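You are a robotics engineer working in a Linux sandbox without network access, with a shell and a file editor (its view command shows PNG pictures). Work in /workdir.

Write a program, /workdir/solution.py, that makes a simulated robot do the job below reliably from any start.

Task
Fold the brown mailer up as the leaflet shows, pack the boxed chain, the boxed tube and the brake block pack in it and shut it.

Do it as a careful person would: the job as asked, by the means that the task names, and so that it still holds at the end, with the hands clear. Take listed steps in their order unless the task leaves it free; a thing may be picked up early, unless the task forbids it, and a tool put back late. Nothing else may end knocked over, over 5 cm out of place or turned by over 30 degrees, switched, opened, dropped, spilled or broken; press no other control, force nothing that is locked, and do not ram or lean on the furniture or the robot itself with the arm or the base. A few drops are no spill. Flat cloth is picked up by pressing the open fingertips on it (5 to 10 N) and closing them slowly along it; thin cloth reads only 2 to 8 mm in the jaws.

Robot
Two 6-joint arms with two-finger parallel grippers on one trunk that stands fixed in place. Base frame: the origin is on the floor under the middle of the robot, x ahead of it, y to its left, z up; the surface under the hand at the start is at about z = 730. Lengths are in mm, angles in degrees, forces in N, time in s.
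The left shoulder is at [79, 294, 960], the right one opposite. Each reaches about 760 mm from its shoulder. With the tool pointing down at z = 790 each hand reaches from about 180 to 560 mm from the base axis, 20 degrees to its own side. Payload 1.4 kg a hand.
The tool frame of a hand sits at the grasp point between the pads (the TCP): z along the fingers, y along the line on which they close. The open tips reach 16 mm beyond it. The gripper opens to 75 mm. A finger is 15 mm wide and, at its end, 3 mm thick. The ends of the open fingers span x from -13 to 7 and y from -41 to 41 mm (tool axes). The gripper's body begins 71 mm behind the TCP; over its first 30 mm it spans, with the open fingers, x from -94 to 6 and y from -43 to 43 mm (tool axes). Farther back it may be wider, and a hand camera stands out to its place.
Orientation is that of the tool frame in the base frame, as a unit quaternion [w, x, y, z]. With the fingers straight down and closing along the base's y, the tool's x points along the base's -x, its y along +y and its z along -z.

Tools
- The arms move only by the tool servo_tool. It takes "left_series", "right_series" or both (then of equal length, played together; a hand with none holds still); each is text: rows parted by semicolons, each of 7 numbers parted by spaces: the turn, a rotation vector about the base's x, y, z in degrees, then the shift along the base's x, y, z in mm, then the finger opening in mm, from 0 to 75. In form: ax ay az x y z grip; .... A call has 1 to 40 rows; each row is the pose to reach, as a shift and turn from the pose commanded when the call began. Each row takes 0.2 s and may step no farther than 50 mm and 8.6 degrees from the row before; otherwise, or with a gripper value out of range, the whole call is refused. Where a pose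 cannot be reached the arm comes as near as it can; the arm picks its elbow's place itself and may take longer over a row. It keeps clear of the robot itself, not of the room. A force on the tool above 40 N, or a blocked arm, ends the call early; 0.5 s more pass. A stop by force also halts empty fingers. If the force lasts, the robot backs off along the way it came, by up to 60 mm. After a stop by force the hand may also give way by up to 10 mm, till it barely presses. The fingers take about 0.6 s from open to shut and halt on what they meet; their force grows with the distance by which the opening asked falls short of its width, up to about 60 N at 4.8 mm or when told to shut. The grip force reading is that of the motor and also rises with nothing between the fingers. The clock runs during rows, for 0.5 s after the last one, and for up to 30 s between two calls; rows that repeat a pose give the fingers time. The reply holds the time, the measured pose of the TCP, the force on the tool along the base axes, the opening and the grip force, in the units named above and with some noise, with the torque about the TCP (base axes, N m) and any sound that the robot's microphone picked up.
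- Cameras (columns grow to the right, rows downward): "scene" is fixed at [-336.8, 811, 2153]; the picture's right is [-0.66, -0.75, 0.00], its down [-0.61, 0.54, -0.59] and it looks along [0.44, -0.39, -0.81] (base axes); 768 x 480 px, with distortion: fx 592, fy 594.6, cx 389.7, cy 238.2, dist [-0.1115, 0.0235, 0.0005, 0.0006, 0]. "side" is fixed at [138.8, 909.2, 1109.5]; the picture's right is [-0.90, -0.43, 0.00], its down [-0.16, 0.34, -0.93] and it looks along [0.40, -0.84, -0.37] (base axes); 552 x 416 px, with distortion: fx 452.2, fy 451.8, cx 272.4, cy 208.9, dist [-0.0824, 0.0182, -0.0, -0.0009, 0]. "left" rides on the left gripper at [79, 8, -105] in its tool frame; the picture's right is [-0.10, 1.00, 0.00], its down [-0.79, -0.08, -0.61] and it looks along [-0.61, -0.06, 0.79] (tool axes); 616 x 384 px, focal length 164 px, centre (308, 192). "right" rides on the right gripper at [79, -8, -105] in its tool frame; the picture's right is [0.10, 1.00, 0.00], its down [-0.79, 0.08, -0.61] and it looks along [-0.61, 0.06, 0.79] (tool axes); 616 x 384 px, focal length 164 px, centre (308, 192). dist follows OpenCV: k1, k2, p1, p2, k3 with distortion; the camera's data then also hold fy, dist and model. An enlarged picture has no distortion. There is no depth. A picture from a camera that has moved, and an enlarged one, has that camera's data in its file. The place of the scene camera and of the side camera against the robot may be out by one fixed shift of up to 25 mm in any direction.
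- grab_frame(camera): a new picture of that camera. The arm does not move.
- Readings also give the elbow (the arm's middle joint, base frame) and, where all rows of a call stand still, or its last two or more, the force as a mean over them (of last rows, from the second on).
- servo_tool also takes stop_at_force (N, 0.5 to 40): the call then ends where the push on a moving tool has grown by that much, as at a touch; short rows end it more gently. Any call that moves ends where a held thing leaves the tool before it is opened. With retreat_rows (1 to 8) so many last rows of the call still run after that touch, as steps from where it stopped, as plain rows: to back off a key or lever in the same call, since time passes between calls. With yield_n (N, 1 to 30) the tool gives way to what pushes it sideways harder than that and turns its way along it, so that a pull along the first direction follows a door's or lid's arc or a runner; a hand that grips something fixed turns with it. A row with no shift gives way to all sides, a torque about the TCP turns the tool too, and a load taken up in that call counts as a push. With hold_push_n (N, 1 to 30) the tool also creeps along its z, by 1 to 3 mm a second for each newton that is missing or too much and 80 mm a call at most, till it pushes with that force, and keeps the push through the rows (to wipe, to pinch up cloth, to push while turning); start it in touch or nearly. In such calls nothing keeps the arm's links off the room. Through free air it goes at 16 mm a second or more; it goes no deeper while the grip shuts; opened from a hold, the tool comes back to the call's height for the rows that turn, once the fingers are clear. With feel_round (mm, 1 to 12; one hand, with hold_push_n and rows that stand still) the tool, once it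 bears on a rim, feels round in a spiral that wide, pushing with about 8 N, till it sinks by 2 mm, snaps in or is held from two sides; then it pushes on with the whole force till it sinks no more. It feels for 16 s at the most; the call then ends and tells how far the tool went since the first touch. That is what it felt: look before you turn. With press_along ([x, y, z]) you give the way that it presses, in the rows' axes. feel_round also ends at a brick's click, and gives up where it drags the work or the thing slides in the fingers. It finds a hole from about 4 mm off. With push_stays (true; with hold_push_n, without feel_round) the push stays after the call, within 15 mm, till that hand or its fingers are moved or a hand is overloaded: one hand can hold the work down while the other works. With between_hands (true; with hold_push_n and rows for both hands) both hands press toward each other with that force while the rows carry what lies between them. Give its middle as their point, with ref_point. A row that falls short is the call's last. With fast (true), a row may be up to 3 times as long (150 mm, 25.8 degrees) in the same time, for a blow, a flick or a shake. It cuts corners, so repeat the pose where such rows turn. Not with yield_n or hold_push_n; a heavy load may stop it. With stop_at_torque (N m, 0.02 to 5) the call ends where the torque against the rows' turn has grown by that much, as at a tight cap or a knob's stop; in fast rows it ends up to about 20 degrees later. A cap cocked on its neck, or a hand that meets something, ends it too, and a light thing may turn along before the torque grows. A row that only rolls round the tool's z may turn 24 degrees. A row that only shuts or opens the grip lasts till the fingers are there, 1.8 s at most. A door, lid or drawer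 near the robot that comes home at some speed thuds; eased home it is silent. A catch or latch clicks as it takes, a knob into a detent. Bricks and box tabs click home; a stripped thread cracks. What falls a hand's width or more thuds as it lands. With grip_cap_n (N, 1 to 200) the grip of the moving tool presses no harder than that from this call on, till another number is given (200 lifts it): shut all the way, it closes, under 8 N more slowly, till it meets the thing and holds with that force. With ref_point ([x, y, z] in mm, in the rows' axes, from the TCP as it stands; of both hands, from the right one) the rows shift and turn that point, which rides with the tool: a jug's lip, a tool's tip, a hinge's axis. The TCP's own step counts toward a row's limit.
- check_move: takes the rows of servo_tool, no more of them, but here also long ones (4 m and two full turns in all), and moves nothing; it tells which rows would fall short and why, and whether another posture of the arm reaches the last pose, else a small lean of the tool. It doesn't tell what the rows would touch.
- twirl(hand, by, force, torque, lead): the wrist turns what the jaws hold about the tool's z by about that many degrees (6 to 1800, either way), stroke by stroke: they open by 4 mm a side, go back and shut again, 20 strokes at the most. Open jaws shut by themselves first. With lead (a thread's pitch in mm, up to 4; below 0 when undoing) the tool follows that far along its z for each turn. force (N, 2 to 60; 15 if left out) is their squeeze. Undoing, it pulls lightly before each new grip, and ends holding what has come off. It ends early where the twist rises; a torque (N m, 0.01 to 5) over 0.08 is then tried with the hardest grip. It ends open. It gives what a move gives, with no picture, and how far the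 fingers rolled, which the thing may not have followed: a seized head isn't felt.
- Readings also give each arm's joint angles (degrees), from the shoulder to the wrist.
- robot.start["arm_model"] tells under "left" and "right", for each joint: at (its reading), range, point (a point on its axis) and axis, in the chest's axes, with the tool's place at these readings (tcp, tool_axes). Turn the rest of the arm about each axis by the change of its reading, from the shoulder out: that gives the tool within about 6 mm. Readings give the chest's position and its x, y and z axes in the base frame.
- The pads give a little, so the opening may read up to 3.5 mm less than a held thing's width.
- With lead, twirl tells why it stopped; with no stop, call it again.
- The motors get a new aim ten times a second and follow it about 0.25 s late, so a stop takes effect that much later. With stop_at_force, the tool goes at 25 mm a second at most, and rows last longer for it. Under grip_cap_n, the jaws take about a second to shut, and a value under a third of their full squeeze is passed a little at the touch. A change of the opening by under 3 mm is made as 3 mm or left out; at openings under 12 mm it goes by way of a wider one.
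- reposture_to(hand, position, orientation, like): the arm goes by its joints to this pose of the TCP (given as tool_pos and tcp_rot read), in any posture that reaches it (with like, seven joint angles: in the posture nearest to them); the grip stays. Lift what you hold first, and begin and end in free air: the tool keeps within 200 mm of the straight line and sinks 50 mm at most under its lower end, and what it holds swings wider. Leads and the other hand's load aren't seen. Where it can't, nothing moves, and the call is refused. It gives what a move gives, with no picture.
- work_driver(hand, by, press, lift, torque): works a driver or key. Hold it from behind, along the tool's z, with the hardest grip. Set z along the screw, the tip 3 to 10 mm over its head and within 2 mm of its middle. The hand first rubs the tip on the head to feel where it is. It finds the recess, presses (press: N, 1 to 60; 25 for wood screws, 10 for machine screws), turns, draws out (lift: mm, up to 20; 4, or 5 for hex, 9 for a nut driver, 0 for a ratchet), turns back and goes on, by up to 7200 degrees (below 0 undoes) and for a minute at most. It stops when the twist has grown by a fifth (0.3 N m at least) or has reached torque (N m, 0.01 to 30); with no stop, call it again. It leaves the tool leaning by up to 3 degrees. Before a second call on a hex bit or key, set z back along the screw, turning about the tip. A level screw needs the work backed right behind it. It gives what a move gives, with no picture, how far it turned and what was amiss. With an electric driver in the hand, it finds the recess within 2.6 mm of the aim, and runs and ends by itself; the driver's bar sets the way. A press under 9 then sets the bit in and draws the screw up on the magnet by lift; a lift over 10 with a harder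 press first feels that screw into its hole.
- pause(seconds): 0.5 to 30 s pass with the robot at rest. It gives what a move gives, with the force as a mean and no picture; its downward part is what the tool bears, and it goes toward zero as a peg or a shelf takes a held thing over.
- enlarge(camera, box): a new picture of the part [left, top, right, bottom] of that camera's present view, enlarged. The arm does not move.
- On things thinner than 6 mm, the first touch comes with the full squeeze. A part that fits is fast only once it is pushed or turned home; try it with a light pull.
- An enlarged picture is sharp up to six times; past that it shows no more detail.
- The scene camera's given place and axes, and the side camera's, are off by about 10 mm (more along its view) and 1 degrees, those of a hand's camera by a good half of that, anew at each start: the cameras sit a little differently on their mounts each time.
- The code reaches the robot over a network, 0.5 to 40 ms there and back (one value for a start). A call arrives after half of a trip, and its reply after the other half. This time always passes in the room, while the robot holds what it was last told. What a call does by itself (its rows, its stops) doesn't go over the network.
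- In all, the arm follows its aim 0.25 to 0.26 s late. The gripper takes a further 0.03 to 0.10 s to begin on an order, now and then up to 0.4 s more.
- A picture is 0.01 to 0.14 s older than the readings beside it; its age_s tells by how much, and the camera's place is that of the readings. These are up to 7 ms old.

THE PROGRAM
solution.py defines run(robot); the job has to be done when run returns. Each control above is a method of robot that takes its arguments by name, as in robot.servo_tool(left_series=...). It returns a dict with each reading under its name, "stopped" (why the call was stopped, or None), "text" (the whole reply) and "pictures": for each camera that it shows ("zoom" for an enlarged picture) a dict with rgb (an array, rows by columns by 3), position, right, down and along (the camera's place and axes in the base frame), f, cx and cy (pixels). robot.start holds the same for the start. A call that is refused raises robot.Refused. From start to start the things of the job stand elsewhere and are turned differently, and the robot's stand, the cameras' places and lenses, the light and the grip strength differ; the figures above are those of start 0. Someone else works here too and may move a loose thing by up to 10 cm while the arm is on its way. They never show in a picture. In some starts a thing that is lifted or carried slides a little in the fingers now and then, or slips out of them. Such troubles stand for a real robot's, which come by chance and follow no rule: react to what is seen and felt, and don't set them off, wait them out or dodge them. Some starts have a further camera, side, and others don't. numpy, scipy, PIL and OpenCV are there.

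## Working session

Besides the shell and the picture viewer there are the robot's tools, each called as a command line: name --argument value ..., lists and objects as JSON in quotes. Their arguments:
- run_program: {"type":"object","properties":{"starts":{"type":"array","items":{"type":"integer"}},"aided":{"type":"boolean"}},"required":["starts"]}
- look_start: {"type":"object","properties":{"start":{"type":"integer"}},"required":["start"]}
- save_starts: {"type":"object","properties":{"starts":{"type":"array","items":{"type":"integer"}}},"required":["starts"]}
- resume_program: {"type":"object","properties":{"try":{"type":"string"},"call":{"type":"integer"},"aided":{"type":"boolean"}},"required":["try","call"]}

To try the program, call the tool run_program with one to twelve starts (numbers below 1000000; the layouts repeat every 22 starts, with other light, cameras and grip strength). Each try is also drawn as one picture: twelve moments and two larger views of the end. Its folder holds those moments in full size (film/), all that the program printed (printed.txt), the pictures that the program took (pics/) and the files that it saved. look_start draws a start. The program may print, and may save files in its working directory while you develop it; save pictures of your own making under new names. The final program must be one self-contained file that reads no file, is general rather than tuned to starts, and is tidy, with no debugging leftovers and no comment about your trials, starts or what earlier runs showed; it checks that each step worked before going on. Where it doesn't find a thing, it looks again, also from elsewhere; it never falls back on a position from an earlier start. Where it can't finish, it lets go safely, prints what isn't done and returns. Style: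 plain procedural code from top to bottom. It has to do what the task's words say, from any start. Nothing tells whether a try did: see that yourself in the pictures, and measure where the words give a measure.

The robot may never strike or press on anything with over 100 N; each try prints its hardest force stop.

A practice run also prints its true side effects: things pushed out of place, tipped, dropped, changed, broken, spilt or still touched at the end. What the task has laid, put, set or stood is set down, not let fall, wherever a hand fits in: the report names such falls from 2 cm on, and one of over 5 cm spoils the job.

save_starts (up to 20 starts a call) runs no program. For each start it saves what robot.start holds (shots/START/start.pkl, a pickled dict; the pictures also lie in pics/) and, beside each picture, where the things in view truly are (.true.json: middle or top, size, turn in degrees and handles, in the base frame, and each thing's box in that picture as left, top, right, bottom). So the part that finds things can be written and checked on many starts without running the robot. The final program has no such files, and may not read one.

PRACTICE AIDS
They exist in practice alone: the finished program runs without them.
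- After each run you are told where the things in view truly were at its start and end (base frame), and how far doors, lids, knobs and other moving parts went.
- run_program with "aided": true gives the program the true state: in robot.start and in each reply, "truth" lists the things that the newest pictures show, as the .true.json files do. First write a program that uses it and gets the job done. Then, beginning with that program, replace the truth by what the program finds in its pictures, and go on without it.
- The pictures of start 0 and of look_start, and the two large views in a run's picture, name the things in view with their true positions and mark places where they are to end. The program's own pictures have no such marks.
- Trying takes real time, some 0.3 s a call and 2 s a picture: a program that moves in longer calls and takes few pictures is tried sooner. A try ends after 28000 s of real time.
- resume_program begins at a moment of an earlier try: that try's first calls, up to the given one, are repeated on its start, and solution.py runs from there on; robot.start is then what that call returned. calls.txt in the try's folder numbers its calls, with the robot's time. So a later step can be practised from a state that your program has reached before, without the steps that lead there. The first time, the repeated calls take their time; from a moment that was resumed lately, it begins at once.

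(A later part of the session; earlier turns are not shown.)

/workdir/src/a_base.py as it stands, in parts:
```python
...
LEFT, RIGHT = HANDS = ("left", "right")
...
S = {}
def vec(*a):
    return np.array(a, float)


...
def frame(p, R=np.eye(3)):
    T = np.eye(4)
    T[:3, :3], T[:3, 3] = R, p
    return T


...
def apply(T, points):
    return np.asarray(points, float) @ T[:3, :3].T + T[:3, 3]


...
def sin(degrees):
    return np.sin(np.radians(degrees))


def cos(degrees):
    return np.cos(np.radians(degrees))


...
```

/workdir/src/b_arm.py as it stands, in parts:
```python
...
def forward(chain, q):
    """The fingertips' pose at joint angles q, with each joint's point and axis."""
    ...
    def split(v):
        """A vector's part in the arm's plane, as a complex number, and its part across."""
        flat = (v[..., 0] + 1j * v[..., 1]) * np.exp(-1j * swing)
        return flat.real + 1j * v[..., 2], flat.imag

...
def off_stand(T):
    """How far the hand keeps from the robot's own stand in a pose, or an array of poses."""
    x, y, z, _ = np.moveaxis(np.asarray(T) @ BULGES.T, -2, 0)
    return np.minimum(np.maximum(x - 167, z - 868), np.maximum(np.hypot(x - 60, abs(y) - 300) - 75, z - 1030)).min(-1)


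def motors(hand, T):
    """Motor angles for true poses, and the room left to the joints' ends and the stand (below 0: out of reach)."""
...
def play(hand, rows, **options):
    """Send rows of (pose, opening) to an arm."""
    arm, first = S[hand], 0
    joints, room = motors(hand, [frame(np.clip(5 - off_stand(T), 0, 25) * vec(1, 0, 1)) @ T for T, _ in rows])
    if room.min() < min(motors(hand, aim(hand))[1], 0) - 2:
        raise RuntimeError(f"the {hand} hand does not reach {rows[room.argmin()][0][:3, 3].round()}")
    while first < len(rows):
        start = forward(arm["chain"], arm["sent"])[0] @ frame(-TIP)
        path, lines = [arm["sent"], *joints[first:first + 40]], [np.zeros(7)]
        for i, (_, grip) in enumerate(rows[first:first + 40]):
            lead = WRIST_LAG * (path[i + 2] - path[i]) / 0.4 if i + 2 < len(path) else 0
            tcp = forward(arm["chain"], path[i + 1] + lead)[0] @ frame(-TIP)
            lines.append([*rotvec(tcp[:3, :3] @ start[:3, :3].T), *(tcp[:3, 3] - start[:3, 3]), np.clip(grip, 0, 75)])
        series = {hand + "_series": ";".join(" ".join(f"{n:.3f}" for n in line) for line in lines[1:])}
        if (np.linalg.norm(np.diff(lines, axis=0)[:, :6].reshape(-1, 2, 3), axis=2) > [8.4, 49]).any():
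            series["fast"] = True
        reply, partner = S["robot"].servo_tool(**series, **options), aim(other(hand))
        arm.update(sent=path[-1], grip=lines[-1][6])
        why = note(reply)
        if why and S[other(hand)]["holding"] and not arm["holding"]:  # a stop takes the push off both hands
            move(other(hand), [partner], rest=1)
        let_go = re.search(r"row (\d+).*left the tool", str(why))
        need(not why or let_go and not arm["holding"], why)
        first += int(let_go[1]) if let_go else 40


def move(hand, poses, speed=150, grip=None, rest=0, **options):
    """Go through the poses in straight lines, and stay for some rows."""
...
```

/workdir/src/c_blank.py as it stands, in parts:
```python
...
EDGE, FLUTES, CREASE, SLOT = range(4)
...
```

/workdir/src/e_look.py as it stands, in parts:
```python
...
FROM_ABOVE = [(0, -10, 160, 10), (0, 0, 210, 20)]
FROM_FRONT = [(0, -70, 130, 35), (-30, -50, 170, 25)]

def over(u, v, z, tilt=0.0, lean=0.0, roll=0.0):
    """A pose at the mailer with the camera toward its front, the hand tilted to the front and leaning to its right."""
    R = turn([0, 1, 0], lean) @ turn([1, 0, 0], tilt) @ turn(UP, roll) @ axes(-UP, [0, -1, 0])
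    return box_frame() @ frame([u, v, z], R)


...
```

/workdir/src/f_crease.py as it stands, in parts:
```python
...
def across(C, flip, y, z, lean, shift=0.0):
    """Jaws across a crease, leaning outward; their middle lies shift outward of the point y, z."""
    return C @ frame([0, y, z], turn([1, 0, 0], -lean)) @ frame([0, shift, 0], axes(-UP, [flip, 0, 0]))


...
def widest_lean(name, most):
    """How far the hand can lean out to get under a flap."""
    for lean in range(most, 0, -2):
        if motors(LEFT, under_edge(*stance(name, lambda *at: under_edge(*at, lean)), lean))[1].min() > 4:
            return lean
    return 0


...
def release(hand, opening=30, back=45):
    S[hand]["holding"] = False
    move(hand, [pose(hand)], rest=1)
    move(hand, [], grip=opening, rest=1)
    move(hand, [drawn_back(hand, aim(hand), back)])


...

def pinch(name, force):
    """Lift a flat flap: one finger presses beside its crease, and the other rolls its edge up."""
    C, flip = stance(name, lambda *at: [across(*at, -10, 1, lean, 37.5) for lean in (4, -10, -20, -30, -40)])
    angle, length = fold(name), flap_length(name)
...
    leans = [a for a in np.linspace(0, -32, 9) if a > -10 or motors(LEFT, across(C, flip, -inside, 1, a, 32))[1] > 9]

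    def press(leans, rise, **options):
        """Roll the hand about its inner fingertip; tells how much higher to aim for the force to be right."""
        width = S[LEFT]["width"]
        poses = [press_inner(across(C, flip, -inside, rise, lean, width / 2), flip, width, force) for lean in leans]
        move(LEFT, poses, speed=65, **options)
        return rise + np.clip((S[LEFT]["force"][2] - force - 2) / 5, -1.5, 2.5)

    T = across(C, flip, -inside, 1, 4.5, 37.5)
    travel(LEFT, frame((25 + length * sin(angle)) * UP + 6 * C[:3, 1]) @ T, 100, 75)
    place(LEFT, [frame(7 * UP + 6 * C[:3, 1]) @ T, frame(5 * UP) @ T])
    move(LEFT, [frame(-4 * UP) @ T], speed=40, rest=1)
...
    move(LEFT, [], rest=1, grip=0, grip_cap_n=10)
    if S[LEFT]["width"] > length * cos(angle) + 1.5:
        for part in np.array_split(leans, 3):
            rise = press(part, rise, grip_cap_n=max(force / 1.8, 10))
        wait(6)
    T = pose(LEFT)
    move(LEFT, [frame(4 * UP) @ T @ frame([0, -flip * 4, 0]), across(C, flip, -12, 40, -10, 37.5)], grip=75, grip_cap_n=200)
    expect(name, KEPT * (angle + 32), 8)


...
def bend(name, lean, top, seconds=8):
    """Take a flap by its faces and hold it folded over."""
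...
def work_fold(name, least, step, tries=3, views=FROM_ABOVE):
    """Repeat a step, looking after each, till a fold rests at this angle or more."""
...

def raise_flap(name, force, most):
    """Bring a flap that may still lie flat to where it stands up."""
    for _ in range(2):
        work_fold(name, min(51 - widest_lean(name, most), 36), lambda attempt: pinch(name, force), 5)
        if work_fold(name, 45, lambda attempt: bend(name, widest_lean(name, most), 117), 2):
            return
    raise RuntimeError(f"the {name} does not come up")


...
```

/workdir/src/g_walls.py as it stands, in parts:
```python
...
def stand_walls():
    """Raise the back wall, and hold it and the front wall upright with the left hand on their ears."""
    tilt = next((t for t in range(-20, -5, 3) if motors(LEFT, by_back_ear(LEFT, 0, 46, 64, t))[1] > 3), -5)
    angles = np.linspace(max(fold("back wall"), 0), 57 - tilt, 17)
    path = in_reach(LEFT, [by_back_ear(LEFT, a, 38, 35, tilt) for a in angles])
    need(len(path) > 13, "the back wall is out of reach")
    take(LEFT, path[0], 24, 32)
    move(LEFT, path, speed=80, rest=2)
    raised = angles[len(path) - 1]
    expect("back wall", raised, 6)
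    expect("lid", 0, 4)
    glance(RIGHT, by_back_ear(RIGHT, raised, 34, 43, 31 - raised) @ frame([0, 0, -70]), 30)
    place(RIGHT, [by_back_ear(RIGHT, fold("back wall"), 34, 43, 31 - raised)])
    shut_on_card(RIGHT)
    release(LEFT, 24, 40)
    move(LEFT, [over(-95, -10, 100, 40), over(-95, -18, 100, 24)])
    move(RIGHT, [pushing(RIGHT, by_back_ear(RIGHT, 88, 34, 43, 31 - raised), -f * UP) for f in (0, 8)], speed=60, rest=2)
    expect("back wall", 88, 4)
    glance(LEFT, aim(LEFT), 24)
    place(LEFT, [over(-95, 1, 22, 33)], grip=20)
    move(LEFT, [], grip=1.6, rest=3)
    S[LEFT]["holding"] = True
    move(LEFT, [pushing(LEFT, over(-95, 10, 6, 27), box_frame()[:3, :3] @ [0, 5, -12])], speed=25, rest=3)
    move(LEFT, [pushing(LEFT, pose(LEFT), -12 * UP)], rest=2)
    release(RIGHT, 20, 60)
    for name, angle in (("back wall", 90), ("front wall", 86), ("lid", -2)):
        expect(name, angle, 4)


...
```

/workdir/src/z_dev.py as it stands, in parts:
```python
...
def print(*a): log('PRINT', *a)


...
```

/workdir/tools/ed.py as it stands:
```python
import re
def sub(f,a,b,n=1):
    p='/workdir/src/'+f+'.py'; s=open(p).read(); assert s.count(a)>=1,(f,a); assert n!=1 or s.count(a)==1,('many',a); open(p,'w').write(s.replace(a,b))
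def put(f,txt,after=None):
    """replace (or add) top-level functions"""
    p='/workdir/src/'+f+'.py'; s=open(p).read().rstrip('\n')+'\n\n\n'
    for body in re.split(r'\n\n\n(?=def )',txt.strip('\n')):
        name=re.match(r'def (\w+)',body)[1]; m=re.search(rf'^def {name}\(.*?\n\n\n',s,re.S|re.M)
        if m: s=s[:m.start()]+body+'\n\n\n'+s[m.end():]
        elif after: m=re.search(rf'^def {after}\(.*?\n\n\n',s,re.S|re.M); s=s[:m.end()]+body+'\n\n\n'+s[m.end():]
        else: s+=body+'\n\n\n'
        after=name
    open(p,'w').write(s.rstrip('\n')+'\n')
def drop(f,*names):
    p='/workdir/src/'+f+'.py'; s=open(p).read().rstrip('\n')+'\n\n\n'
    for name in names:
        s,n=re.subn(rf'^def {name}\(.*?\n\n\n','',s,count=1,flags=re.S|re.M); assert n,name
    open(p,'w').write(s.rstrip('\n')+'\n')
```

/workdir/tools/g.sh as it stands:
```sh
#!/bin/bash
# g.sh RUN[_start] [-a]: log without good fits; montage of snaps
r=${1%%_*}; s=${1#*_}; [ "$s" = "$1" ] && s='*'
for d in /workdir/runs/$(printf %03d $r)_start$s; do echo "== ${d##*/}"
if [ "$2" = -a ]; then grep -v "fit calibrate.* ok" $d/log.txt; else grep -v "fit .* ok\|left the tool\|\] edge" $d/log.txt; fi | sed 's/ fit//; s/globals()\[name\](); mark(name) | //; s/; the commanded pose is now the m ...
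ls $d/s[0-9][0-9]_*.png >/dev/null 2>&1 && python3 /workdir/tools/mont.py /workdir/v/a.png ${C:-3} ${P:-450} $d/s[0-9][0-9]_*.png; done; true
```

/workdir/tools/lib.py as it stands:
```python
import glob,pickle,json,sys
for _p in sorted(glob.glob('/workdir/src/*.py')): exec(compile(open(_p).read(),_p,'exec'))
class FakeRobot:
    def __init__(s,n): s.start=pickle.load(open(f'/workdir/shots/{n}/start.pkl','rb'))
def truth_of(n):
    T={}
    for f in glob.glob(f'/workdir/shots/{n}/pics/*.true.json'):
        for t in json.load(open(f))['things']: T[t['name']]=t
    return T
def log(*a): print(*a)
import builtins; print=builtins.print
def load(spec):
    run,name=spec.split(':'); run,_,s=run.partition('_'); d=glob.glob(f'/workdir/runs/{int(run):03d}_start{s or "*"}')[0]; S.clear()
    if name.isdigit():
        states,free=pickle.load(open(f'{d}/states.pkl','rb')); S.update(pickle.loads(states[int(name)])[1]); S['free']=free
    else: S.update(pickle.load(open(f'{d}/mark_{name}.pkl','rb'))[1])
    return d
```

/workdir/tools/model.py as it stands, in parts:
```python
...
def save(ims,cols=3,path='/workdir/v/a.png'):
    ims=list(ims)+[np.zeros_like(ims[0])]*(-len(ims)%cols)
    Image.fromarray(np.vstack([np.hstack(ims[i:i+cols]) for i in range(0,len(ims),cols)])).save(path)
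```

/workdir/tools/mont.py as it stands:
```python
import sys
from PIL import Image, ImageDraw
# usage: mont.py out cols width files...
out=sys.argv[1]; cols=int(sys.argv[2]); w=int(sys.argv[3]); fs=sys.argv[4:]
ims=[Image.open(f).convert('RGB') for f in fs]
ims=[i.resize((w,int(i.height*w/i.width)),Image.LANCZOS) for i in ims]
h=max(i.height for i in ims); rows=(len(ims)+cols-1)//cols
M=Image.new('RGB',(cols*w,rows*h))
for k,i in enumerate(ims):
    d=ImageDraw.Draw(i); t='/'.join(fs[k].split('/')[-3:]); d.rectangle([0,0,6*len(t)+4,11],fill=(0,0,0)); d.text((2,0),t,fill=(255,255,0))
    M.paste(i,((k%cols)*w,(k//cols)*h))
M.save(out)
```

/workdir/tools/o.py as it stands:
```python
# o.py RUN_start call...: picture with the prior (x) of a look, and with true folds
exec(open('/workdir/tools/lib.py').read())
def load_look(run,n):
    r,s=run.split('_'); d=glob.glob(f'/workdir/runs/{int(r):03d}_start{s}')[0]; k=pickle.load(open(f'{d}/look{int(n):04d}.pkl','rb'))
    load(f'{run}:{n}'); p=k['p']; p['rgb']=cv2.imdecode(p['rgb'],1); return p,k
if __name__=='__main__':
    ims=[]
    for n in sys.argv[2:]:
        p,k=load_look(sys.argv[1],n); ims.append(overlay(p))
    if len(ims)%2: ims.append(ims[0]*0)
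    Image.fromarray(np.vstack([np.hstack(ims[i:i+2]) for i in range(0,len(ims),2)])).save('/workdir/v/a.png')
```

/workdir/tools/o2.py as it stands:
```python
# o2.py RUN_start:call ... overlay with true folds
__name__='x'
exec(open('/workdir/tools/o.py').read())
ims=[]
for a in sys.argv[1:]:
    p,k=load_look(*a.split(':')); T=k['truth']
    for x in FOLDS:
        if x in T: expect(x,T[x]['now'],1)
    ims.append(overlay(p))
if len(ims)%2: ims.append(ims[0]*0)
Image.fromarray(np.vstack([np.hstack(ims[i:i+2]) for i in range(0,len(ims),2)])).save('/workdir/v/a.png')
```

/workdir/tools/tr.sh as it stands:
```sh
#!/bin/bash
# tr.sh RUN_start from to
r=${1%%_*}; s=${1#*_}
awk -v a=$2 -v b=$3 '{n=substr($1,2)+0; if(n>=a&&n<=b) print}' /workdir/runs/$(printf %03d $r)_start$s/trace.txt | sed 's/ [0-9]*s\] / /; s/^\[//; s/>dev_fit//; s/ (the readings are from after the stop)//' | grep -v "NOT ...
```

```bash
cd /workdir && cat /tmp/ev.txt; W=200 tools/g.sh 86
```

```text
83_0 207 ok {'RWT': (5, 1)} 103/136:0.28
83_0 210 ok {'RWT': (5, 1)} 113/144:0.31
83_18 119 ok {'FW': (26, 33)} 63/82:0.23 90/118:0.23
83_3 154 FAILED {} 72/98:0.25 99/151:-0.01 100/151:0.03
83_8 272 ok {'RIW': (6, 1)} 89/129:0.21
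85_18 73 ok {'FW': (21, 28)} 80/98:0.27 101/126:0.28
85_3 56 ok {'FW': (-5, 0)} 80/99:0.31 92/113:0.32
85_3 65 ok {'FW': (-5, 0)} 79/100:0.30 92/114:0.31
85_3 78 ok {'FW': (-4, 0)} 81/101:0.30 93/115:0.32
85_3 112 ok {'FW': (9, 14)} 84/107:0.30 97/121:0.31
85_8 212 ok {'ROW': (38, 32)} 103/130:0.31 108/147:0.25
85_8 294 ok {'RIW': (6, 1)} 73/100:0.23
162 looks; failed 1 fold err mean 1.38 p90 3.63 merit p10 0.22 med 0.30
== 086_start0
[45 75s] MARK survey real 118 M407,270,-61 
[100 184s] PRINT front wall: the fingers missed the card
[114 206s] PRINT front wall: the fingers missed the card
[173 322s] PRINT front wall: the fingers missed the card
[187 344s] PRINT front wall: the fingers missed the card
[193 351s] FAIL raise_flap("front wall", 24, 38) | raise RuntimeError(f"the {name} does not come up") | RuntimeError: the front wall does not come up
[193 351s] real time 450
== 086_start18
[45 75s] MARK survey real 117 M405,272,28 
[168 370s] MARK crease_front real 615 M339,314,-89 BW=-0 FW=77 LFE=89 RFE=90
[240 566s] MARK crease_sides real 955 M331,314,-88 BW=-0 FW=78 LBE=91 LFE=88 LOW=31 LWT=1 RBE=92 RFE=89 ROW=32 RWT=1
[260 604s] MARK to_work_place real 1011 M379,183,-54 BW=-0 FW=78 LBE=91 LFE=88 LIW=1 LOW=31 LWT=1 RBE=92 RFE=89 ROW=31 RWT=1
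[274 629s] NOTE left hand out of reach, approached as far as the arm can row 1 (row 1: the arm would meet the robot's body; short by 6.0 mm and 3.0 degrees)
[275 630s] FAIL move(LEFT, [over(-95, -10, 100, 40), over(-95, -18, 100, 24)]) | play(hand, rows + [(A, grip)] * rest, **options) | need(not why or let_go and not arm["holding"], why) | raise RuntimeE
[275 630s] real time 1061
== 086_start2
[45 73s] MARK survey real 112 M410,222,-29 
[128 261s] MARK crease_front real 473 M341,308,-89 BW=-0 FW=77 LFE=89 RFE=90
[200 455s] MARK crease_sides real 827 M333,305,-89 BW=-0 FW=78 LBE=93 LFE=89 LIW=1 LOW=32 LWT=1 RBE=93 RFE=89 ROW=32
[220 492s] MARK to_work_place real 882 M384,173,-56 BW=0 FW=78 LBE=93 LFE=89 LIW=1 LOW=32 LWT=1 RBE=93 RFE=89 ROW=32
[234 517s] NOTE left hand out of reach, approached as far as the arm can row 1 (row 1: the arm would meet the robot's body; short by 11.0 mm and 6.0 degrees)
[235 518s] FAIL move(LEFT, [over(-95, -10, 100, 40), over(-95, -18, 100, 24)]) | play(hand, rows + [(A, grip)] * rest, **options) | need(not why or let_go and not arm["holding"], why) | raise RuntimeE
[235 518s] real time 930
== 086_start3
[45 77s] MARK survey real 114 M404,-5,-103 
[100 189s] PRINT front wall: the fingers missed the card
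[107 202s] NOTE left hand out of reach, approached as far as the arm can row 13 (row 13: the arm would meet the robot's body; short by 4.0 mm and 1.0 degrees)
[116 214s] PRINT front wall: the fingers missed the card
[243 505s] MARK crease_front real 779 M373,295,-89 BW=-0 FW=77 LFE=89 RFE=88
[343 760s] MARK crease_sides real 1182 M383,294,-91 BW=-0 FW=77 LBE=89 LFE=88 LOW=29 LWT=1 RBE=89 RFE=88 ROW=31
[363 797s] MARK to_work_place real 1232 M418,151,-58 BW=0 FW=77 LBE=89 LFE=88 LOW=29 LWT=1 RBE=89 RFE=88 ROW=31
[388 838s] MARK stand_walls real 1295 M431,154,-63 LBE=93 LFE=93 LIW=1 LOW=29 LWT=1 RBE=86 RFE=88 ROW=30
[395 857s] NOTE heard click, click
[416 894s] NOTE heard click, click
[426 908s] MARK join_walls real 1420 M432,154,-63 FW=89 LFE=90 LIW=97 LOW=90 LWT=82 RFE=90 RIW=98 ROW=90 RWT=82
[429 916s] spot chain at425,-351,739 err-19,-3,0,-1
[429 916s] spot tube at352,-371,739 err-14,0,0,5
[429 916s] spot pack at496,-330,739 err-21,-4,0,-0
[431 919s] spot chain at422,-352,739 err-22,-4,0,-1
[445 941s] spot chain in-3,20 err2,9,0,-1 true-2,3
[447 946s] spot tube at344,-372,739 err-22,-1,0,0
[461 968s] spot chain in-3,19 err1,9,0,-1 true-2,3
[461 968s] spot tube in60,21 err5,5,0,2 true55,3
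[463 971s] spot tube in58,20 err3,6,0,-1 true55,3
[477 992s] spot chain in-3,21 err3,10,0,-1 true-2,3
[477 992s] spot tube in58,25 err9,5,0,1 true52,4
[479 997s] spot pack at495,-326,739 err-22,0,0,-0
[486 1009s] PRINT brake block pack: the brake block pack has slipped out
[492 1016s] spot chain in-3,20 err5,7,0,-2 true-2,3
[492 1016s] spot tube in58,22 err9,1,0,1 true52,4
[492 1016s] spot pack FAILED
[494 1021s] spot pack at421,-353,739 err-20,-5,0,-1
[496 1025s] spot tube in55,24 err9,5,0,-13 true52,4
[510 1045s] spot chain in-3,19 err1,8,0,-1 true-2,3
[510 1045s] spot tube in58,22 err4,3,0,2 true54,5
[512 1049s] spot tube in52,16 err-4,7,0,-2 true54,5
[526 1069s] spot chain in-3,19 err-1,7,0,-0 true-2,5
[526 1069s] spot tube in57,21 err6,4,0,1 true53,3
[528 1074s] spot pack at419,-352,739 err-22,-4,0,-1
[542 1096s] spot chain in-3,21 err4,7,0,-0 true-2,5
[542 1096s] spot tube in58,24 err10,2,0,1 true53,3
[542 1096s] spot pack in-61,17 err-4,5,0,-2 true-59,9
[544 1099s] spot tube in54,19 err4,4,0,-5 true53,3
[558 1118s] spot chain in-4,22 err2,9,0,-0 true-2,5
[558 1118s] spot tube in56,25 err5,3,0,3 true52,6
[558 1118s] spot pack in-62,16 err-7,6,0,-3 true-59,9
[560 1122s] spot tube in56,19 err0,2,0,-4 true52,6
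[574 1142s] spot chain in-3,18 err-2,6,0,-0 true-2,5
[574 1142s] spot tube in58,20 err4,3,0,2 true54,3
[574 1142s] spot pack in-62,15 err-8,5,0,-1 true-59,8
[576 1146s] spot tube in52,14 err-4,6,0,-2 true54,3
[590 1165s] spot chain in-3,20 err-1,8,0,0 true-1,6
[590 1165s] spot tube in57,22 err8,4,0,1 true52,1
[590 1165s] spot pack in-62,16 err-8,6,0,-1 true-59,9
[591 1171s] MARK pack real 1726 M430,162,-66 BW=89 FW=89 LBE=90 LFE=90 LIW=97 LOW=90 LWT=82 LID=-1
[618 1238s] look l FAILED 14/56:-0.22 20/47:-0.07 err-26,10,-8 LLW=85 !RLW37/1
[620 1243s] look l FAILED 29/65:-0.05 28/51:0.04 err-26,10,-8 !RLW37/1
[626 1257s] PRINT right lid wing: the fingers missed the card
[632 1264s] look l FAILED 20/40:-0.01 20/40:-0.01 err-12,-1,-1 !LLW91/85 !RLW37/-1
[638 1280s] PRINT right lid wing: the fingers missed the card
[644 1288s] look l FAILED 27/55:-0.01 27/55:-0.01 err-12,-2,-1 RLW=17 !RLW17/-1
[660 1332s] look l FAILED 21/45:-0.04 21/50:-0.10 err-13,3,-1 TF=44 !RLW105/-1
[670 1373s] look l FAILED 16/37:-0.28 20/51:-0.09 err-15,2,-1 TF=90 !LID-2/9 !TF90/52 !RLW105/-1
[680 1412s] look l FAILED 16/43:-0.32 21/50:-0.12 err-14,4,-1 TF=92 !LID-1/9 !TF92/51 !RLW106/-1
[690 1451s] look l FAILED 20/41:-0.02 18/48:-0.11 err-14,3,0 TF=94 !LID-1/10 !TF94/44 !RLW106/-1
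[692 1456s] MARK crease_lid real 2154 M452,134,-104 BW=90 FW=90 LBE=90 LFE=90 LIW=97 LLW=85 LOW=90 LWT=82 LID=1 RLW=-1 TF=42
[708 1526s] look l FAILED 13/46:-0.20 12/30:-0.12 err-19,-4,0 LID=88 TF=90 !LID88/54 !TF90/-4 !RWT82/95 !RIW98/84 !RLW106/-12
[710 1531s] look l FAILED 17/41:-0.10 15/37:-0.11 err-19,-4,0 !LID88/54 !TF90/-4 !RLW106/-12
[721 1575s] look l FAILED 9/34:-0.22 19/34:0.01 err-43,1,20 LID=88 !LID88/40 !TF90/-7 !RWT82/95 !RLW106/-12
[723 1579s] MARK shut_lid real 2351 M506,111,-113 FW=91 LFE=90 LLW=88 LID=49 RBE=90 RFE=90 RIW=84 RLW=-12 ROW=90 RWT=95 TF=-7
[723 1579s] real time 2351
```

```bash
cd /workdir
W=150 tools/tr.sh 86_0 47 80; echo; W=150 tools/tr.sh 83_0 47 62
```

```text
47 fit look l ok 98/118:0.34 err-2,1,1
48 pinch>travel l @-49,-96,26 z-1,4 F-3,-1,2 w75.0 g0
49 pinch>place l @-46,-90,5 z-1,4 F-1,-2,2 w75.0 g0
50 pinch>place l @-45,-89,5 z0,4 F0,-1,2 w75.0 g0
51 raise_flap>pinch l @-48,-91,2 z-1,4 F3,2,28 w74.8 g0
52 pinch>press l @-45,-94,1 z1,3 F1,8,21 w74.4 g0
53 raise_flap>pinch l @-43,-98,1 z1,2 F-1,1,23 w57.5 g10 M405,269,-61
54 raise_flap>pinch l @-43,-77,47 z1,-8 F-3,-3,2 w74.5 g0 M406,269,-61
55 look>travel l @1,-11,158 z0,10 F3,2,-1 w74.5 g0
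56 fit look l ok 82/99:0.33 err-2,2,1 FW=19 !FW19/0
56 fit look l ok 98/120:0.33 err-2,2,1 FW=8 !FW8/0
57 pinch>travel l @-48,-98,35 z-1,4 F-1,1,2 w74.5 g0
58 pinch>place l @-46,-91,5 z0,5 F-2,-3,2 w74.5 g0
59 pinch>place l @-46,-91,5 z0,4 F0,-1,2 w74.5 g0
60 raise_flap>pinch l @-48,-93,1 z-1,4 F0,1,29 w74.4 g0
61 pinch>press l @-45,-95,1 z0,3 F-3,5,20 w73.8 g0
62 raise_flap>pinch l @-44,-99,1 z1,2 F1,3,19 w58.0 g9 M403,268,-61
63 raise_flap>pinch l @-42,-78,45 z1,-8 F-2,-3,2 w75.0 g0 M404,268,-61
64 look>travel l @1,-10,159 z1,10 F-2,-3,-3 w75.0 g0
65 fit look l ok 83/99:0.34 err-1,1,1 FW=24 !FW24/0
65 fit look l ok 97/116:0.35 err-1,1,1 FW=-1
66 pinch>travel l @-48,-97,26 z-1,4 F-2,1,2 w75.0 g0
67 pinch>place l @-46,-89,6 z0,5 F-3,-3,2 w75.0 g0
68 pinch>place l @-46,-89,5 z0,4 F-2,-3,3 w75.0 g0
69 raise_flap>pinch l @-49,-92,2 z-1,4 F2,1,29 w74.8 g0
70 pinch>press l @-46,-95,1 z0,2 F0,9,21 w74.2 g0
71 raise_flap>pinch l @-45,-97,1 z1,2 F1,2,19 w61.2 g12 M402,267,-61
72 raise_flap>pinch l @-43,-77,48 z1,-8 F-2,-3,2 w75.0 g0
73 look>travel l @1,-10,159 z0,10 F2,3,0 w75.0 g0
74 fit look l ok 83/99:0.34 err-1,1,1 FW=19 !FW19/0
74 fit look l ok 98/116:0.35 err-1,1,1 FW=-1
75 pinch>travel l @-49,-97,26 z-1,4 F-1,-1,2 w75.0 g0
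76 pinch>place l @-48,-91,5 z-1,4 F-2,-3,3 w75.0 g0
77 pinch>place l @-45,-88,5 z0,4 F-2,-2,2 w75.0 g0
78 raise_flap>pinch l @-48,-91,1 z-1,4 F4,1,30 w74.8 g0
79 pinch>press l @-44,-93,1 z1,2 F-1,6,18 w74.4 g0
80 raise_flap>pinch l @-44,-98,1 z1,2 F0,5,20 w60.8 g6 M401,267,-60

47 fit look l ok 98/118:0.34 err-2,2,1
48 pinch>travel l @-48,-88,28 z-1,3 F-1,0,3 w75.0 g0
49 pinch>place l @-46,-85,7 z0,4 F1,0,2 w75.0 g0
50 pinch>place l @-45,-87,5 z0,4 F-2,-2,3 w75.0 g0
51 raise_flap>pinch l @-49,-88,1 z-1,3 F3,3,31 w74.8 g0
52 raise_flap>pinch l @-47,-92,-1 z0,2 F3,7,30 w74.2 g0
53 raise_flap>pinch l @-47,-95,-2 z0,1 F-2,1,28 w67.9 g12 M406,269,-61
54 raise_flap>pinch l @-46,-89,7 z0,-10 F1,-4,29 w67.3 g9 FW=13
55 raise_flap>pinch l @-45,-85,14 z0,-22 F0,-5,26 w66.2 g8 FW=27
56 raise_flap>pinch l @-46,-83,20 z0,-35 F-3,-8,22 w60.1 g7 FW=39
57 pinch>wait l @-45,-84,19 z0,-35 F1,0,18 w57.2 g11 M407,270,-61 FW=37
58 raise_flap>pinch l @-46,-88,48 z0,-11 F3,4,-2 w75.0 g0 FW=16
59 look>travel l @2,-10,159 z0,10 F-2,-3,-2 w75.0 g0
60 fit look l ok 82/99:0.33 err-2,2,1 FW=19
60 fit look l ok 101/122:0.34 err-2,2,1 FW=14
61 grab>travel l @42,-134,51 z0,37 F-3,-2,2 w36.0 g0
62 grab>place l @44,-97,16 z0,38 F-3,0,2 w36.0 g0
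```

```bash
cd /workdir && cat > tools/pin.py <<'EOF'
import re,glob,sys
for g in sys.argv[1:]:
  for d in sorted(glob.glob(f'/workdir/runs/{g}')):
    out=[];cur=None
    for l in open(d+'/trace.txt'):
        m=re.match(r'\[(\d+) \d+s\] (\S+) l @(\S+) z(\S+) F(\S+) w(\S+) g(\S+)(.*)',l)
        if not m: continue
        if m[2]=='pinch>travel': cur=[]; out.append(cur)
        if 'pinch' in m[2] and cur is not None: cur.append(m)
    print(d[-11:])
    for c in out:
        if len(c)<7: continue
        P=lambda m:[int(x) for x in m[3].split(',')]; ear=P(c[2])[1]>0; i=0 if ear else 1; s=1 if P(c[2])[i]>0 else -1
        if ear and '-e' not in sys.argv: continue
        ang=[a for m in c[5:] for a in re.findall(r'(?:FW|BE)=(\d+)',m[8])]
        print(' ',c[0][1],'E' if ear else 'F','pos',[s*P(m)[i] for m in c[2:6]],'lean',[-s*int(m[4].split(',')[i]) for m in c[2:6]],'Fz',[int(m[5].split(',')[2]) for m in c[3:-1]],'w',[round(float(m[6])) for m in c[5:-1]],'>',*ang)
EOF
python3 tools/pin.py '083_*' '085_*' '086_*' | tr -d ',' 
```

```text
/083_start0
  48 F pos [87 88 92 95] lean [4 3 2 1] Fz [31 30 28 29 26 22 18] w [68 67 66 60 57] > 13 27 39 37 16
083_start18
  48 F pos [87 87 88 88] lean [4 3 2 2] Fz [11 26 28 25 25 19 12] w [66 66 63 25 0] > 12 26 12 11 10
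  61 F pos [86 86 88 88] lean [3 3 2 2] Fz [10 27 29 28 27 26 23] w [68 67 66 62 56] > 23 37 50 46 22
  74 F pos [84 86 87 86] lean [3 2 2 2] Fz [12 31 30 30 28 26 5] w [67 62 58 53 48] > 41 56 69 71 33
/083_start3
  48 F pos [85 87 93 95] lean [4 3 1 1] Fz [19 27 27 24 23] w [70 69 68] > 13 27 14
  63 F pos [83 85 91 102] lean [4 3 1 -2] Fz [29 36 34] w [48] > 11
  72 F pos [84 85 93 95] lean [4 4 1 1] Fz [26 33 34 30 31] w [67 67 64] > 24 38 20
  87 F pos [84 86 94 94] lean [4 3 1 1] Fz [22 34 34 30 32 32 33] w [70 69 67 66 64] > 28 43 48 24
/083_start8
  62 F pos [86 87 92 93] lean [3 3 1 1] Fz [22 29 29 26 24 24 24] w [67 66 64 62 62] > 12 26 40 19
085_start18
  48 F pos [86 87 89 89] lean [3 3 2 2] Fz [10 26 27 25 26 27 22] w [67 67 66 64 62] > 12 25 38 18
  61 F pos [87 88 89 89] lean [4 3 2 2] Fz [8 26 28 26 22 24 24] w [65 62 56 54 54] > 30 41 54 28
  74 F pos [85 88 89 88] lean [4 3 2 3] Fz [9 26 26] w [52] > 36 29
/085_start2
  48 F pos [87 87 91 90] lean [4 3 1 1] Fz [12 28 27 26 27 27 28] w [72 71 70 68 68] > 12 26 40 19
/085_start3
  48 F pos [83 84 91 105] lean [4 4 2 -1] Fz [18 28 28] w [38] >
  57 F pos [84 84 91 104] lean [4 4 2 -1] Fz [18 29 26] w [44] >
  66 F pos [84 85 92 93] lean [4 3 1 1] Fz [12 25 26 24 17 22 22] w [70 70 34 0 0] > 12 0
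  79 F pos [85 86 92 94] lean [4 3 1 1] Fz [14 25 26 23 17 19 19] w [68 68 41 0 0] > 0 13 6
  92 F pos [86 87 94 95] lean [4 3 1 1] Fz [15 23 24 25 23 23 23] w [67 67 66 57 57] > 18 32 34 14
/085_start8
  69 F pos [86 86 90 92] lean [4 3 2 1] Fz [20 21 24 21 17 14 13] w [67 64 48 16 0] > 12 5
  82 F pos [87 88 92 92] lean [3 3 1 1] Fz [19 24 25 23 23 23 23] w [70 68 62 60 60] > 18 26 37 17
  95 F pos [87 87 92 93] lean [4 4 2 2] Fz [21 20 22 23 22 21 20] w [66 64 61 59 54] > 30 44 57 54 30
/086_start0
  48 F pos [89 91 94 98] lean [4 4 3 2] Fz [28 21 23] w [58] >
  57 F pos [91 93 95 99] lean [4 4 3 2] Fz [29 20 19] w [58] >
  66 F pos [89 92 95 97] lean [4 4 2 2] Fz [29 21 19] w [61] >
  75 F pos [88 91 93 98] lean [4 4 2 2] Fz [30 18 20] w [61] >
  84 F pos [88 91 94 98] lean [4 4 3 2] Fz [29 21 20] w [59] >
  121 F pos [87 90 92 97] lean [5 4 3 2] Fz [31 18 18] w [58] >
  130 F pos [89 91 94 98] lean [5 4 3 2] Fz [29 17 22] w [58] >
  139 F pos [89 92 94 97] lean [4 4 3 2] Fz [27 18 21] w [61] >
  148 F pos [88 91 93 97] lean [5 4 3 2] Fz [31 16 18] w [58] >
  157 F pos [89 92 93 97] lean [5 4 2 2] Fz [32 17 18] w [61] >
086_start18
  48 F pos [90 91 92 94] lean [4 4 2 2] Fz [11 27 28] w [63] >
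  57 F pos [89 90 92 95] lean [4 4 2 2] Fz [8 26 28 26 23 18 14] w [65 64 63 35 0] > 13 26 11 10
  70 F pos [91 92 93 95] lean [4 4 2 2] Fz [10 27 28] w [61] >
  79 F pos [91 92 94 95] lean [4 4 2 2] Fz [9 28 27 24 22 21 22] w [62 61 61 56 56] > 23 36 46 23
  92 F pos [91 92 93 94] lean [4 4 2 3] Fz [10 28 29] w [58] >
/086_start2
  48 F pos [89 90 94 95] lean [5 4 2 2] Fz [14 28 27 24 25 27 26] w [67 67 66 64 64] > 12 26 39 18
/086_start3
  48 F pos [87 88 94 99] lean [5 5 3 1] Fz [19 24 24] w [60] >
  57 F pos [88 89 96 100] lean [5 4 2 1] Fz [16 26 25] w [62] >
  66 F pos [88 88 95 100] lean [5 4 2 1] Fz [15 28 25] w [58] >
  75 F pos [85 87 94 100] lean [5 5 3 1] Fz [18 25 26] w [59] >
  84 F pos [86 88 95 101] lean [5 5 3 1] Fz [15 27 26] w [58] >
  123 F pos [87 88 94 98] lean [5 5 2 1] Fz [19 27 25 24 20 15 15] w [63 62 58 31 0] > 13 12 6 5
  136 F pos [86 87 95 101] lean [5 5 3 1] Fz [18 27 26] w [58] >
  145 F pos [87 89 95 100] lean [5 5 2 1] Fz [19 24 23] w [58] >
  154 F pos [90 91 98 101] lean [4 3 1 1] Fz [16 20 20 24 23 20 20] w [64 63 63 57 57] > 19 32 38 17
  167 F pos [89 90 98 101] lean [4 3 2 1] Fz [16 20 20] w [58] >
```

```bash
cd /workdir && cat > /tmp/b.py <<'EOF'
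exec(open('/workdir/tools/lib.py').read())
for spec in '85_18:253 85_2:289 86_18:273 86_18:274 86_2:233 86_2:234 86_3:107 85_3:120'.split():
    load(spec); T=forward(S[L]['chain'],S[L]['joints']); 
    print(spec,'q',S[L]['joints'].round(),'off',off_stand(T[0]).round(),'tip',T[0][:3,3].round(),'cam',apply(T[0],[79,8,-121]).round(),'wrist',apply(T[0],S[L]['chain']['wrist']).round(),'j4',T[1][3].round(),'j3',T[1][2].round())
EOF
python3 /tmp/b.py; W=150 tools/tr.sh 86_2 220 235; sed -n 1,60p tools/model.py | grep -n -i "plate\|stand" 
```

```text
85_18:253 q [ 30.  -2. 156.   1. 133.  55.] off -0.0 tip [320. 265. 807.] cam [199. 188. 829.] wrist [235. 200. 961.] j4 [ 209.  215. 1029.] j3 [  69.  295. 1224.]
85_2:289 q [ 37.   1. 158.  -5. 141.  54.] off -2.0 tip [324. 249. 811.] cam [196. 181. 815.] wrist [221. 178. 951.] j4 [ 195.  198. 1017.] j3 [  80.  285. 1224.]
86_18:273 q [ 33.   2. 158.  -9. 139.  56.] off 14.0 tip [333. 258. 806.] cam [212. 180. 812.] wrist [231. 190. 947.] j4 [ 201.  209. 1012.] j3 [  86.  284. 1224.]
86_18:274 q [ 31.  -2. 156.   1. 135.  56.] off 2.0 tip [321. 262. 810.] cam [201. 184. 828.] wrist [233. 196. 961.] j4 [ 207.  212. 1029.] j3 [  70.  294. 1224.]
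86_2:233 q [ 38.   7. 159. -14. 144.  55.] off 9.0 tip [332. 249. 800.] cam [206. 179. 796.] wrist [222. 174. 932.] j4 [194. 196. 998.] j3 [ 103.  267. 1222.]
86_2:234 q [ 37.   5. 158.  -8. 142.  55.] off 0.0 tip [324. 253. 802.] cam [198. 183. 804.] wrist [222. 178. 940.] j4 [ 197.  197. 1007.] j3 [  93.  275. 1223.]
86_3:107 q [ 65.  13. 137.   6. 110. -41.] off 7.0 tip [277.  51. 807.] cam [244. 150. 907.] wrist [181.  45. 968.] j4 [ 168.   72. 1036.] j3 [  93.  230. 1218.]
85_3:120 q [ 68.  18. 143.  -6. 120. -42.] off -10.0 tip [282.  65. 790.] cam [233. 159. 888.] wrist [161.  50. 933.] j4 [ 149.   80. 1000.] j3 [  98.  207. 1211.]
220 fit look l ok 126/153:0.34 err-4,-3,0
220 MARK to_work_place real 882 M384,173,-56 BW=0 FW=78 LBE=93 LFE=89 LIW=1 LOW=32 LWT=1 RBE=93 RFE=89 ROW=32
221 take>travel l @-98,108,69 z-1,-20 F0,-2,2 w23.8 g0
222 take>place l @-97,98,37 z0,-20 F0,3,1 w23.8 g0
223 take>place l @-94,99,37 z0,-20 F-1,-1,1 w23.8 g0
224 take>shut_on_card l @-94,99,37 z0,-20 F0,2,2 w2.1 g51 M384,172,-56 BW=-0 LBE=90
225 stand_walls l @-93,39,54 z0,59 F0,-1,9 w2.1 g51 M385,171,-56 BW=72 LBE=91
226 glance>travel r @93,-15,105 z0,31 F2,-8,0 w29.5 g0
227 fit glance r ok 80/104:0.28 err-5,-2,0 BW=72
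228 stand_walls>place r @95,31,50 z0,26 F2,-13,1 w29.5 g0
229 stand_walls>place r @95,26,44 z0,25 F-1,5,0 w29.5 g0
230 stand_walls>shut_on_card r @96,26,44 z0,25 F0,1,1 w2.1 g51 RBE=90
231 stand_walls>release l @-95,39,55 z0,60 F0,0,6 w2.1 g51 M385,172,-56
232 stand_walls>release l @-96,39,54 z0,60 F1,-1,4 w24.1 g0 M385,172,-56,t1
233 stand_walls>release l @-95,2,72 z0,59 F-1,1,-4 w24.1 g0
234 NOTE left hand out of reach, approached as far as the arm can row 1 (row 1: the arm would meet the robot's body; short by 11.0 mm and 6.0 degrees)
234 stand_walls l @-103,-3,73 z-1,56 F0,-1,-5 w24.1 g0
235 stand_walls r @95,26,44 z0,25 F0,0,0 w2.1 g50
235 FAIL globals()[name](); mark(name) | move(LEFT, [over(-95, -10, 100, 40), over(-95, -18, 100, 24)]) | play(hand, rows + [(A, grip)] * rest, **opti
235 real time 930
49:        if d<25: s+=f' PLATE{d:.0f}'
```

```bash
cd /workdir && ls runs/086_start2/film | head -20; python3 -c "
from PIL import Image
im=Image.open('runs/086_start2/film.png'); print(im.size); w,h=im.size; im.crop((0,int(h*0.58),w,h)).save('v/a.png')"
```

```text
00_0s.png
01_25s.png
02_49s.png
03_73s.png
04_108s.png
05_130s.png
06_163s.png
07_219s.png
08_284s.png
09_359s.png
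10_427s.png
11_518s.png
(1280, 1000)
```

View /workdir/v/a.png

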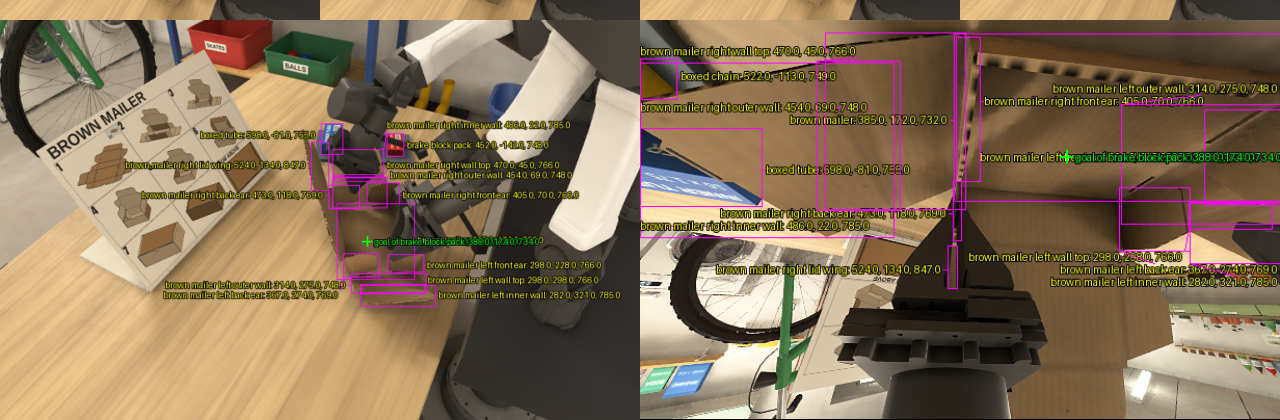

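```bash
cd /workdir && cat > /tmp/e5.py <<'EOF'
exec(open('/workdir/tools/ed.py').read())
put('b_arm','''
def kept_off_stand(hand, T):
    """A pose shifted away from the stand if it is too near, truly or by the motors' readings."""
    gap = off_stand([T, forward(S[hand]["chain"], motors(hand, T)[0])[0]]).min()
    return frame(np.clip(8 - gap, 0, 25) * vec(1, 0, 1)) @ T
''','motors')
sub('b_arm','[frame(np.clip(5 - off_stand(T), 0, 25) * vec(1, 0, 1)) @ T for T, _ in rows]','[kept_off_stand(hand, T) for T, _ in rows]')
sub('g_walls','''    release(LEFT, 24, 40)
    move(LEFT, [over(-95, -10, 100, 40), over(-95, -18, 100, 24)])''','''    release(LEFT, 24, 15)
    move(LEFT, [over(-95, 12, 95, 42), over(-95, -18, 100, 24)])''')
sub('f_crease','def pinch(name, force):','def pinch(name, force, attempt):')
sub('f_crease','''    inside = min(69 - length * cos(angle) - 12 * sin(angle), 14)
''','''    level, span = ((3, 70), (2.2, 69), (3.6, 71.5), (1.5, 70), (2.7, 72))[attempt]
    inside = min(span - length * cos(angle) - 12 * sin(angle), 14)
''')
sub('f_crease','T = across(C, flip, -inside, 1, 4.5, 37.5)','T = across(C, flip, -inside, 1, level, 37.5)')
sub('f_crease','rise = press([4.5], 1 + np.clip((S[LEFT]["force"][2] - 10) / 4, 0, 5), rest=1)','rise = press([level], 1 + np.clip((S[LEFT]["force"][2] - 16) / 6, 0, 5), rest=1)')
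sub('f_crease','> length * cos(angle) + 1.5:','> length * cos(angle) - 2.5:')
sub('f_crease','''        work_fold(name, min(51 - widest_lean(name, most), 36), lambda attempt: pinch(name, force), 5)
        if work_fold(name, 45, lambda attempt: bend(name, widest_lean(name, most), 117), 2):''','''        work_fold(name, min(51 - widest_lean(name, most), 36), lambda attempt: pinch(name, force, attempt), 5, views)
        if work_fold(name, 45, lambda attempt: bend(name, widest_lean(name, most), 117), 2, views):''')
sub('f_crease','def raise_flap(name, force, most):','def raise_flap(name, force, most, views=FROM_ABOVE):')
sub('f_crease','raise_flap("front wall", 24, 38)','raise_flap("front wall", 24, 38, ALONG + FROM_ABOVE)')
sub('e_look','FROM_FRONT =','ALONG = [(s * 30, 0, 150, 0, 0, s * 80) for s in (1, -1)]\nFROM_FRONT =')
EOF
python3 /tmp/e5.py; W=150 tools/tr.sh 86_3 479 492; W=150 tools/tr.sh 86_3 376 388; python3 tools/o2.py 86_3:590 86_3:618 86_3:620 86_3:670
```

```text
479 spot pack at495,-326,739 err-22,0,0,-0
480 pack>pick r @462,-154,95 z27,-4 F1,-2,3 w53.5 g0
481 pick>place r @462,-154,14 z27,-4 F0,1,1 w53.5 g0
482 pick>place r @464,-148,15 z27,-4 F-1,-8,2 w53.5 g0
483 pack>pick r @463,-156,11 z27,-5 F2,5,-3 w38.4 g0
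484 pack>pick r @463,-153,50 z27,-5 F0,-1,-3 w17.4 g0
485 put>travel r @-56,-8,85 z-9,35 F-2,0,3 w0.0 g0
486 fit put r ok 46/53:0.32 err-11,0,-1
486 PRINT brake block pack: the brake block pack has slipped out
487 pack>back_off r @-57,-12,82 z-9,35 F4,-5,-1 w0.0 g0
488 pack>back_off r @-57,-12,82 z-9,35 F3,-3,-2 w18.1 g0
489 pack>back_off r @-50,-41,120 z-9,35 F-5,9,-1 w18.1 g0
490 pack>back_off r @-50,-41,120 z-9,34 F-5,10,-1 w18.1 g0
491 look>travel r @-3,-6,110 z-1,28 F1,-2,1 w75.0 g0
492 fit look r ok 46/58:0.27 err-10,-1,0
492 spot chain in-3,20 err5,7,0,-2 true-2,3
492 spot tube in58,22 err9,1,0,1 true52,4
492 spot pack FAILED
376 stand_walls>release l @-93,0,73 z0,57 F3,2,-2 w23.9 g0
377 stand_walls l @-93,-14,101 z0,25 F-3,-4,0 w23.9 g0 BW=76
378 stand_walls r @92,14,34 z0,41 F2,3,7 w2.1 g57 M429,150,-60 RBE=88 ROW=30
379 stand_walls>glance l @-94,-15,101 z0,24 F-3,-3,0 w23.9 g0
380 fit glance l ok 82/98:0.33 err-13,0,0 BW=87 !RLW36/1
381 stand_walls>place l @-94,1,22 z0,32 F-2,-1,2 w19.9 g0
382 stand_walls>place l @-96,0,20 z0,33 F3,2,-2 w19.9 g0
383 stand_walls l @-96,0,20 z0,33 F-1,-1,0 w2.7 g9 LFE=89
384 stand_walls l @-96,14,6 z-1,27 F-3,-5,6 w2.9 g9 M431,154,-63 LBE=93 LFE=93 RBE=86
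385 stand_walls l @-95,11,4 z-1,26 F-3,-1,11 w2.9 g9
386 stand_walls>release r @94,15,36 z0,42 F3,-4,3 w2.1 g57
387 stand_walls>release r @93,14,36 z-1,42 F2,-2,2 w19.9 g0
388 stand_walls>release r @93,-23,81 z-1,41 F-1,6,-3 w19.9 g0
388 MARK stand_walls real 1295 M431,154,-63 LBE=93 LFE=93 LIW=1 LOW=29 LWT=1 RBE=86 RFE=88 ROW=30
```

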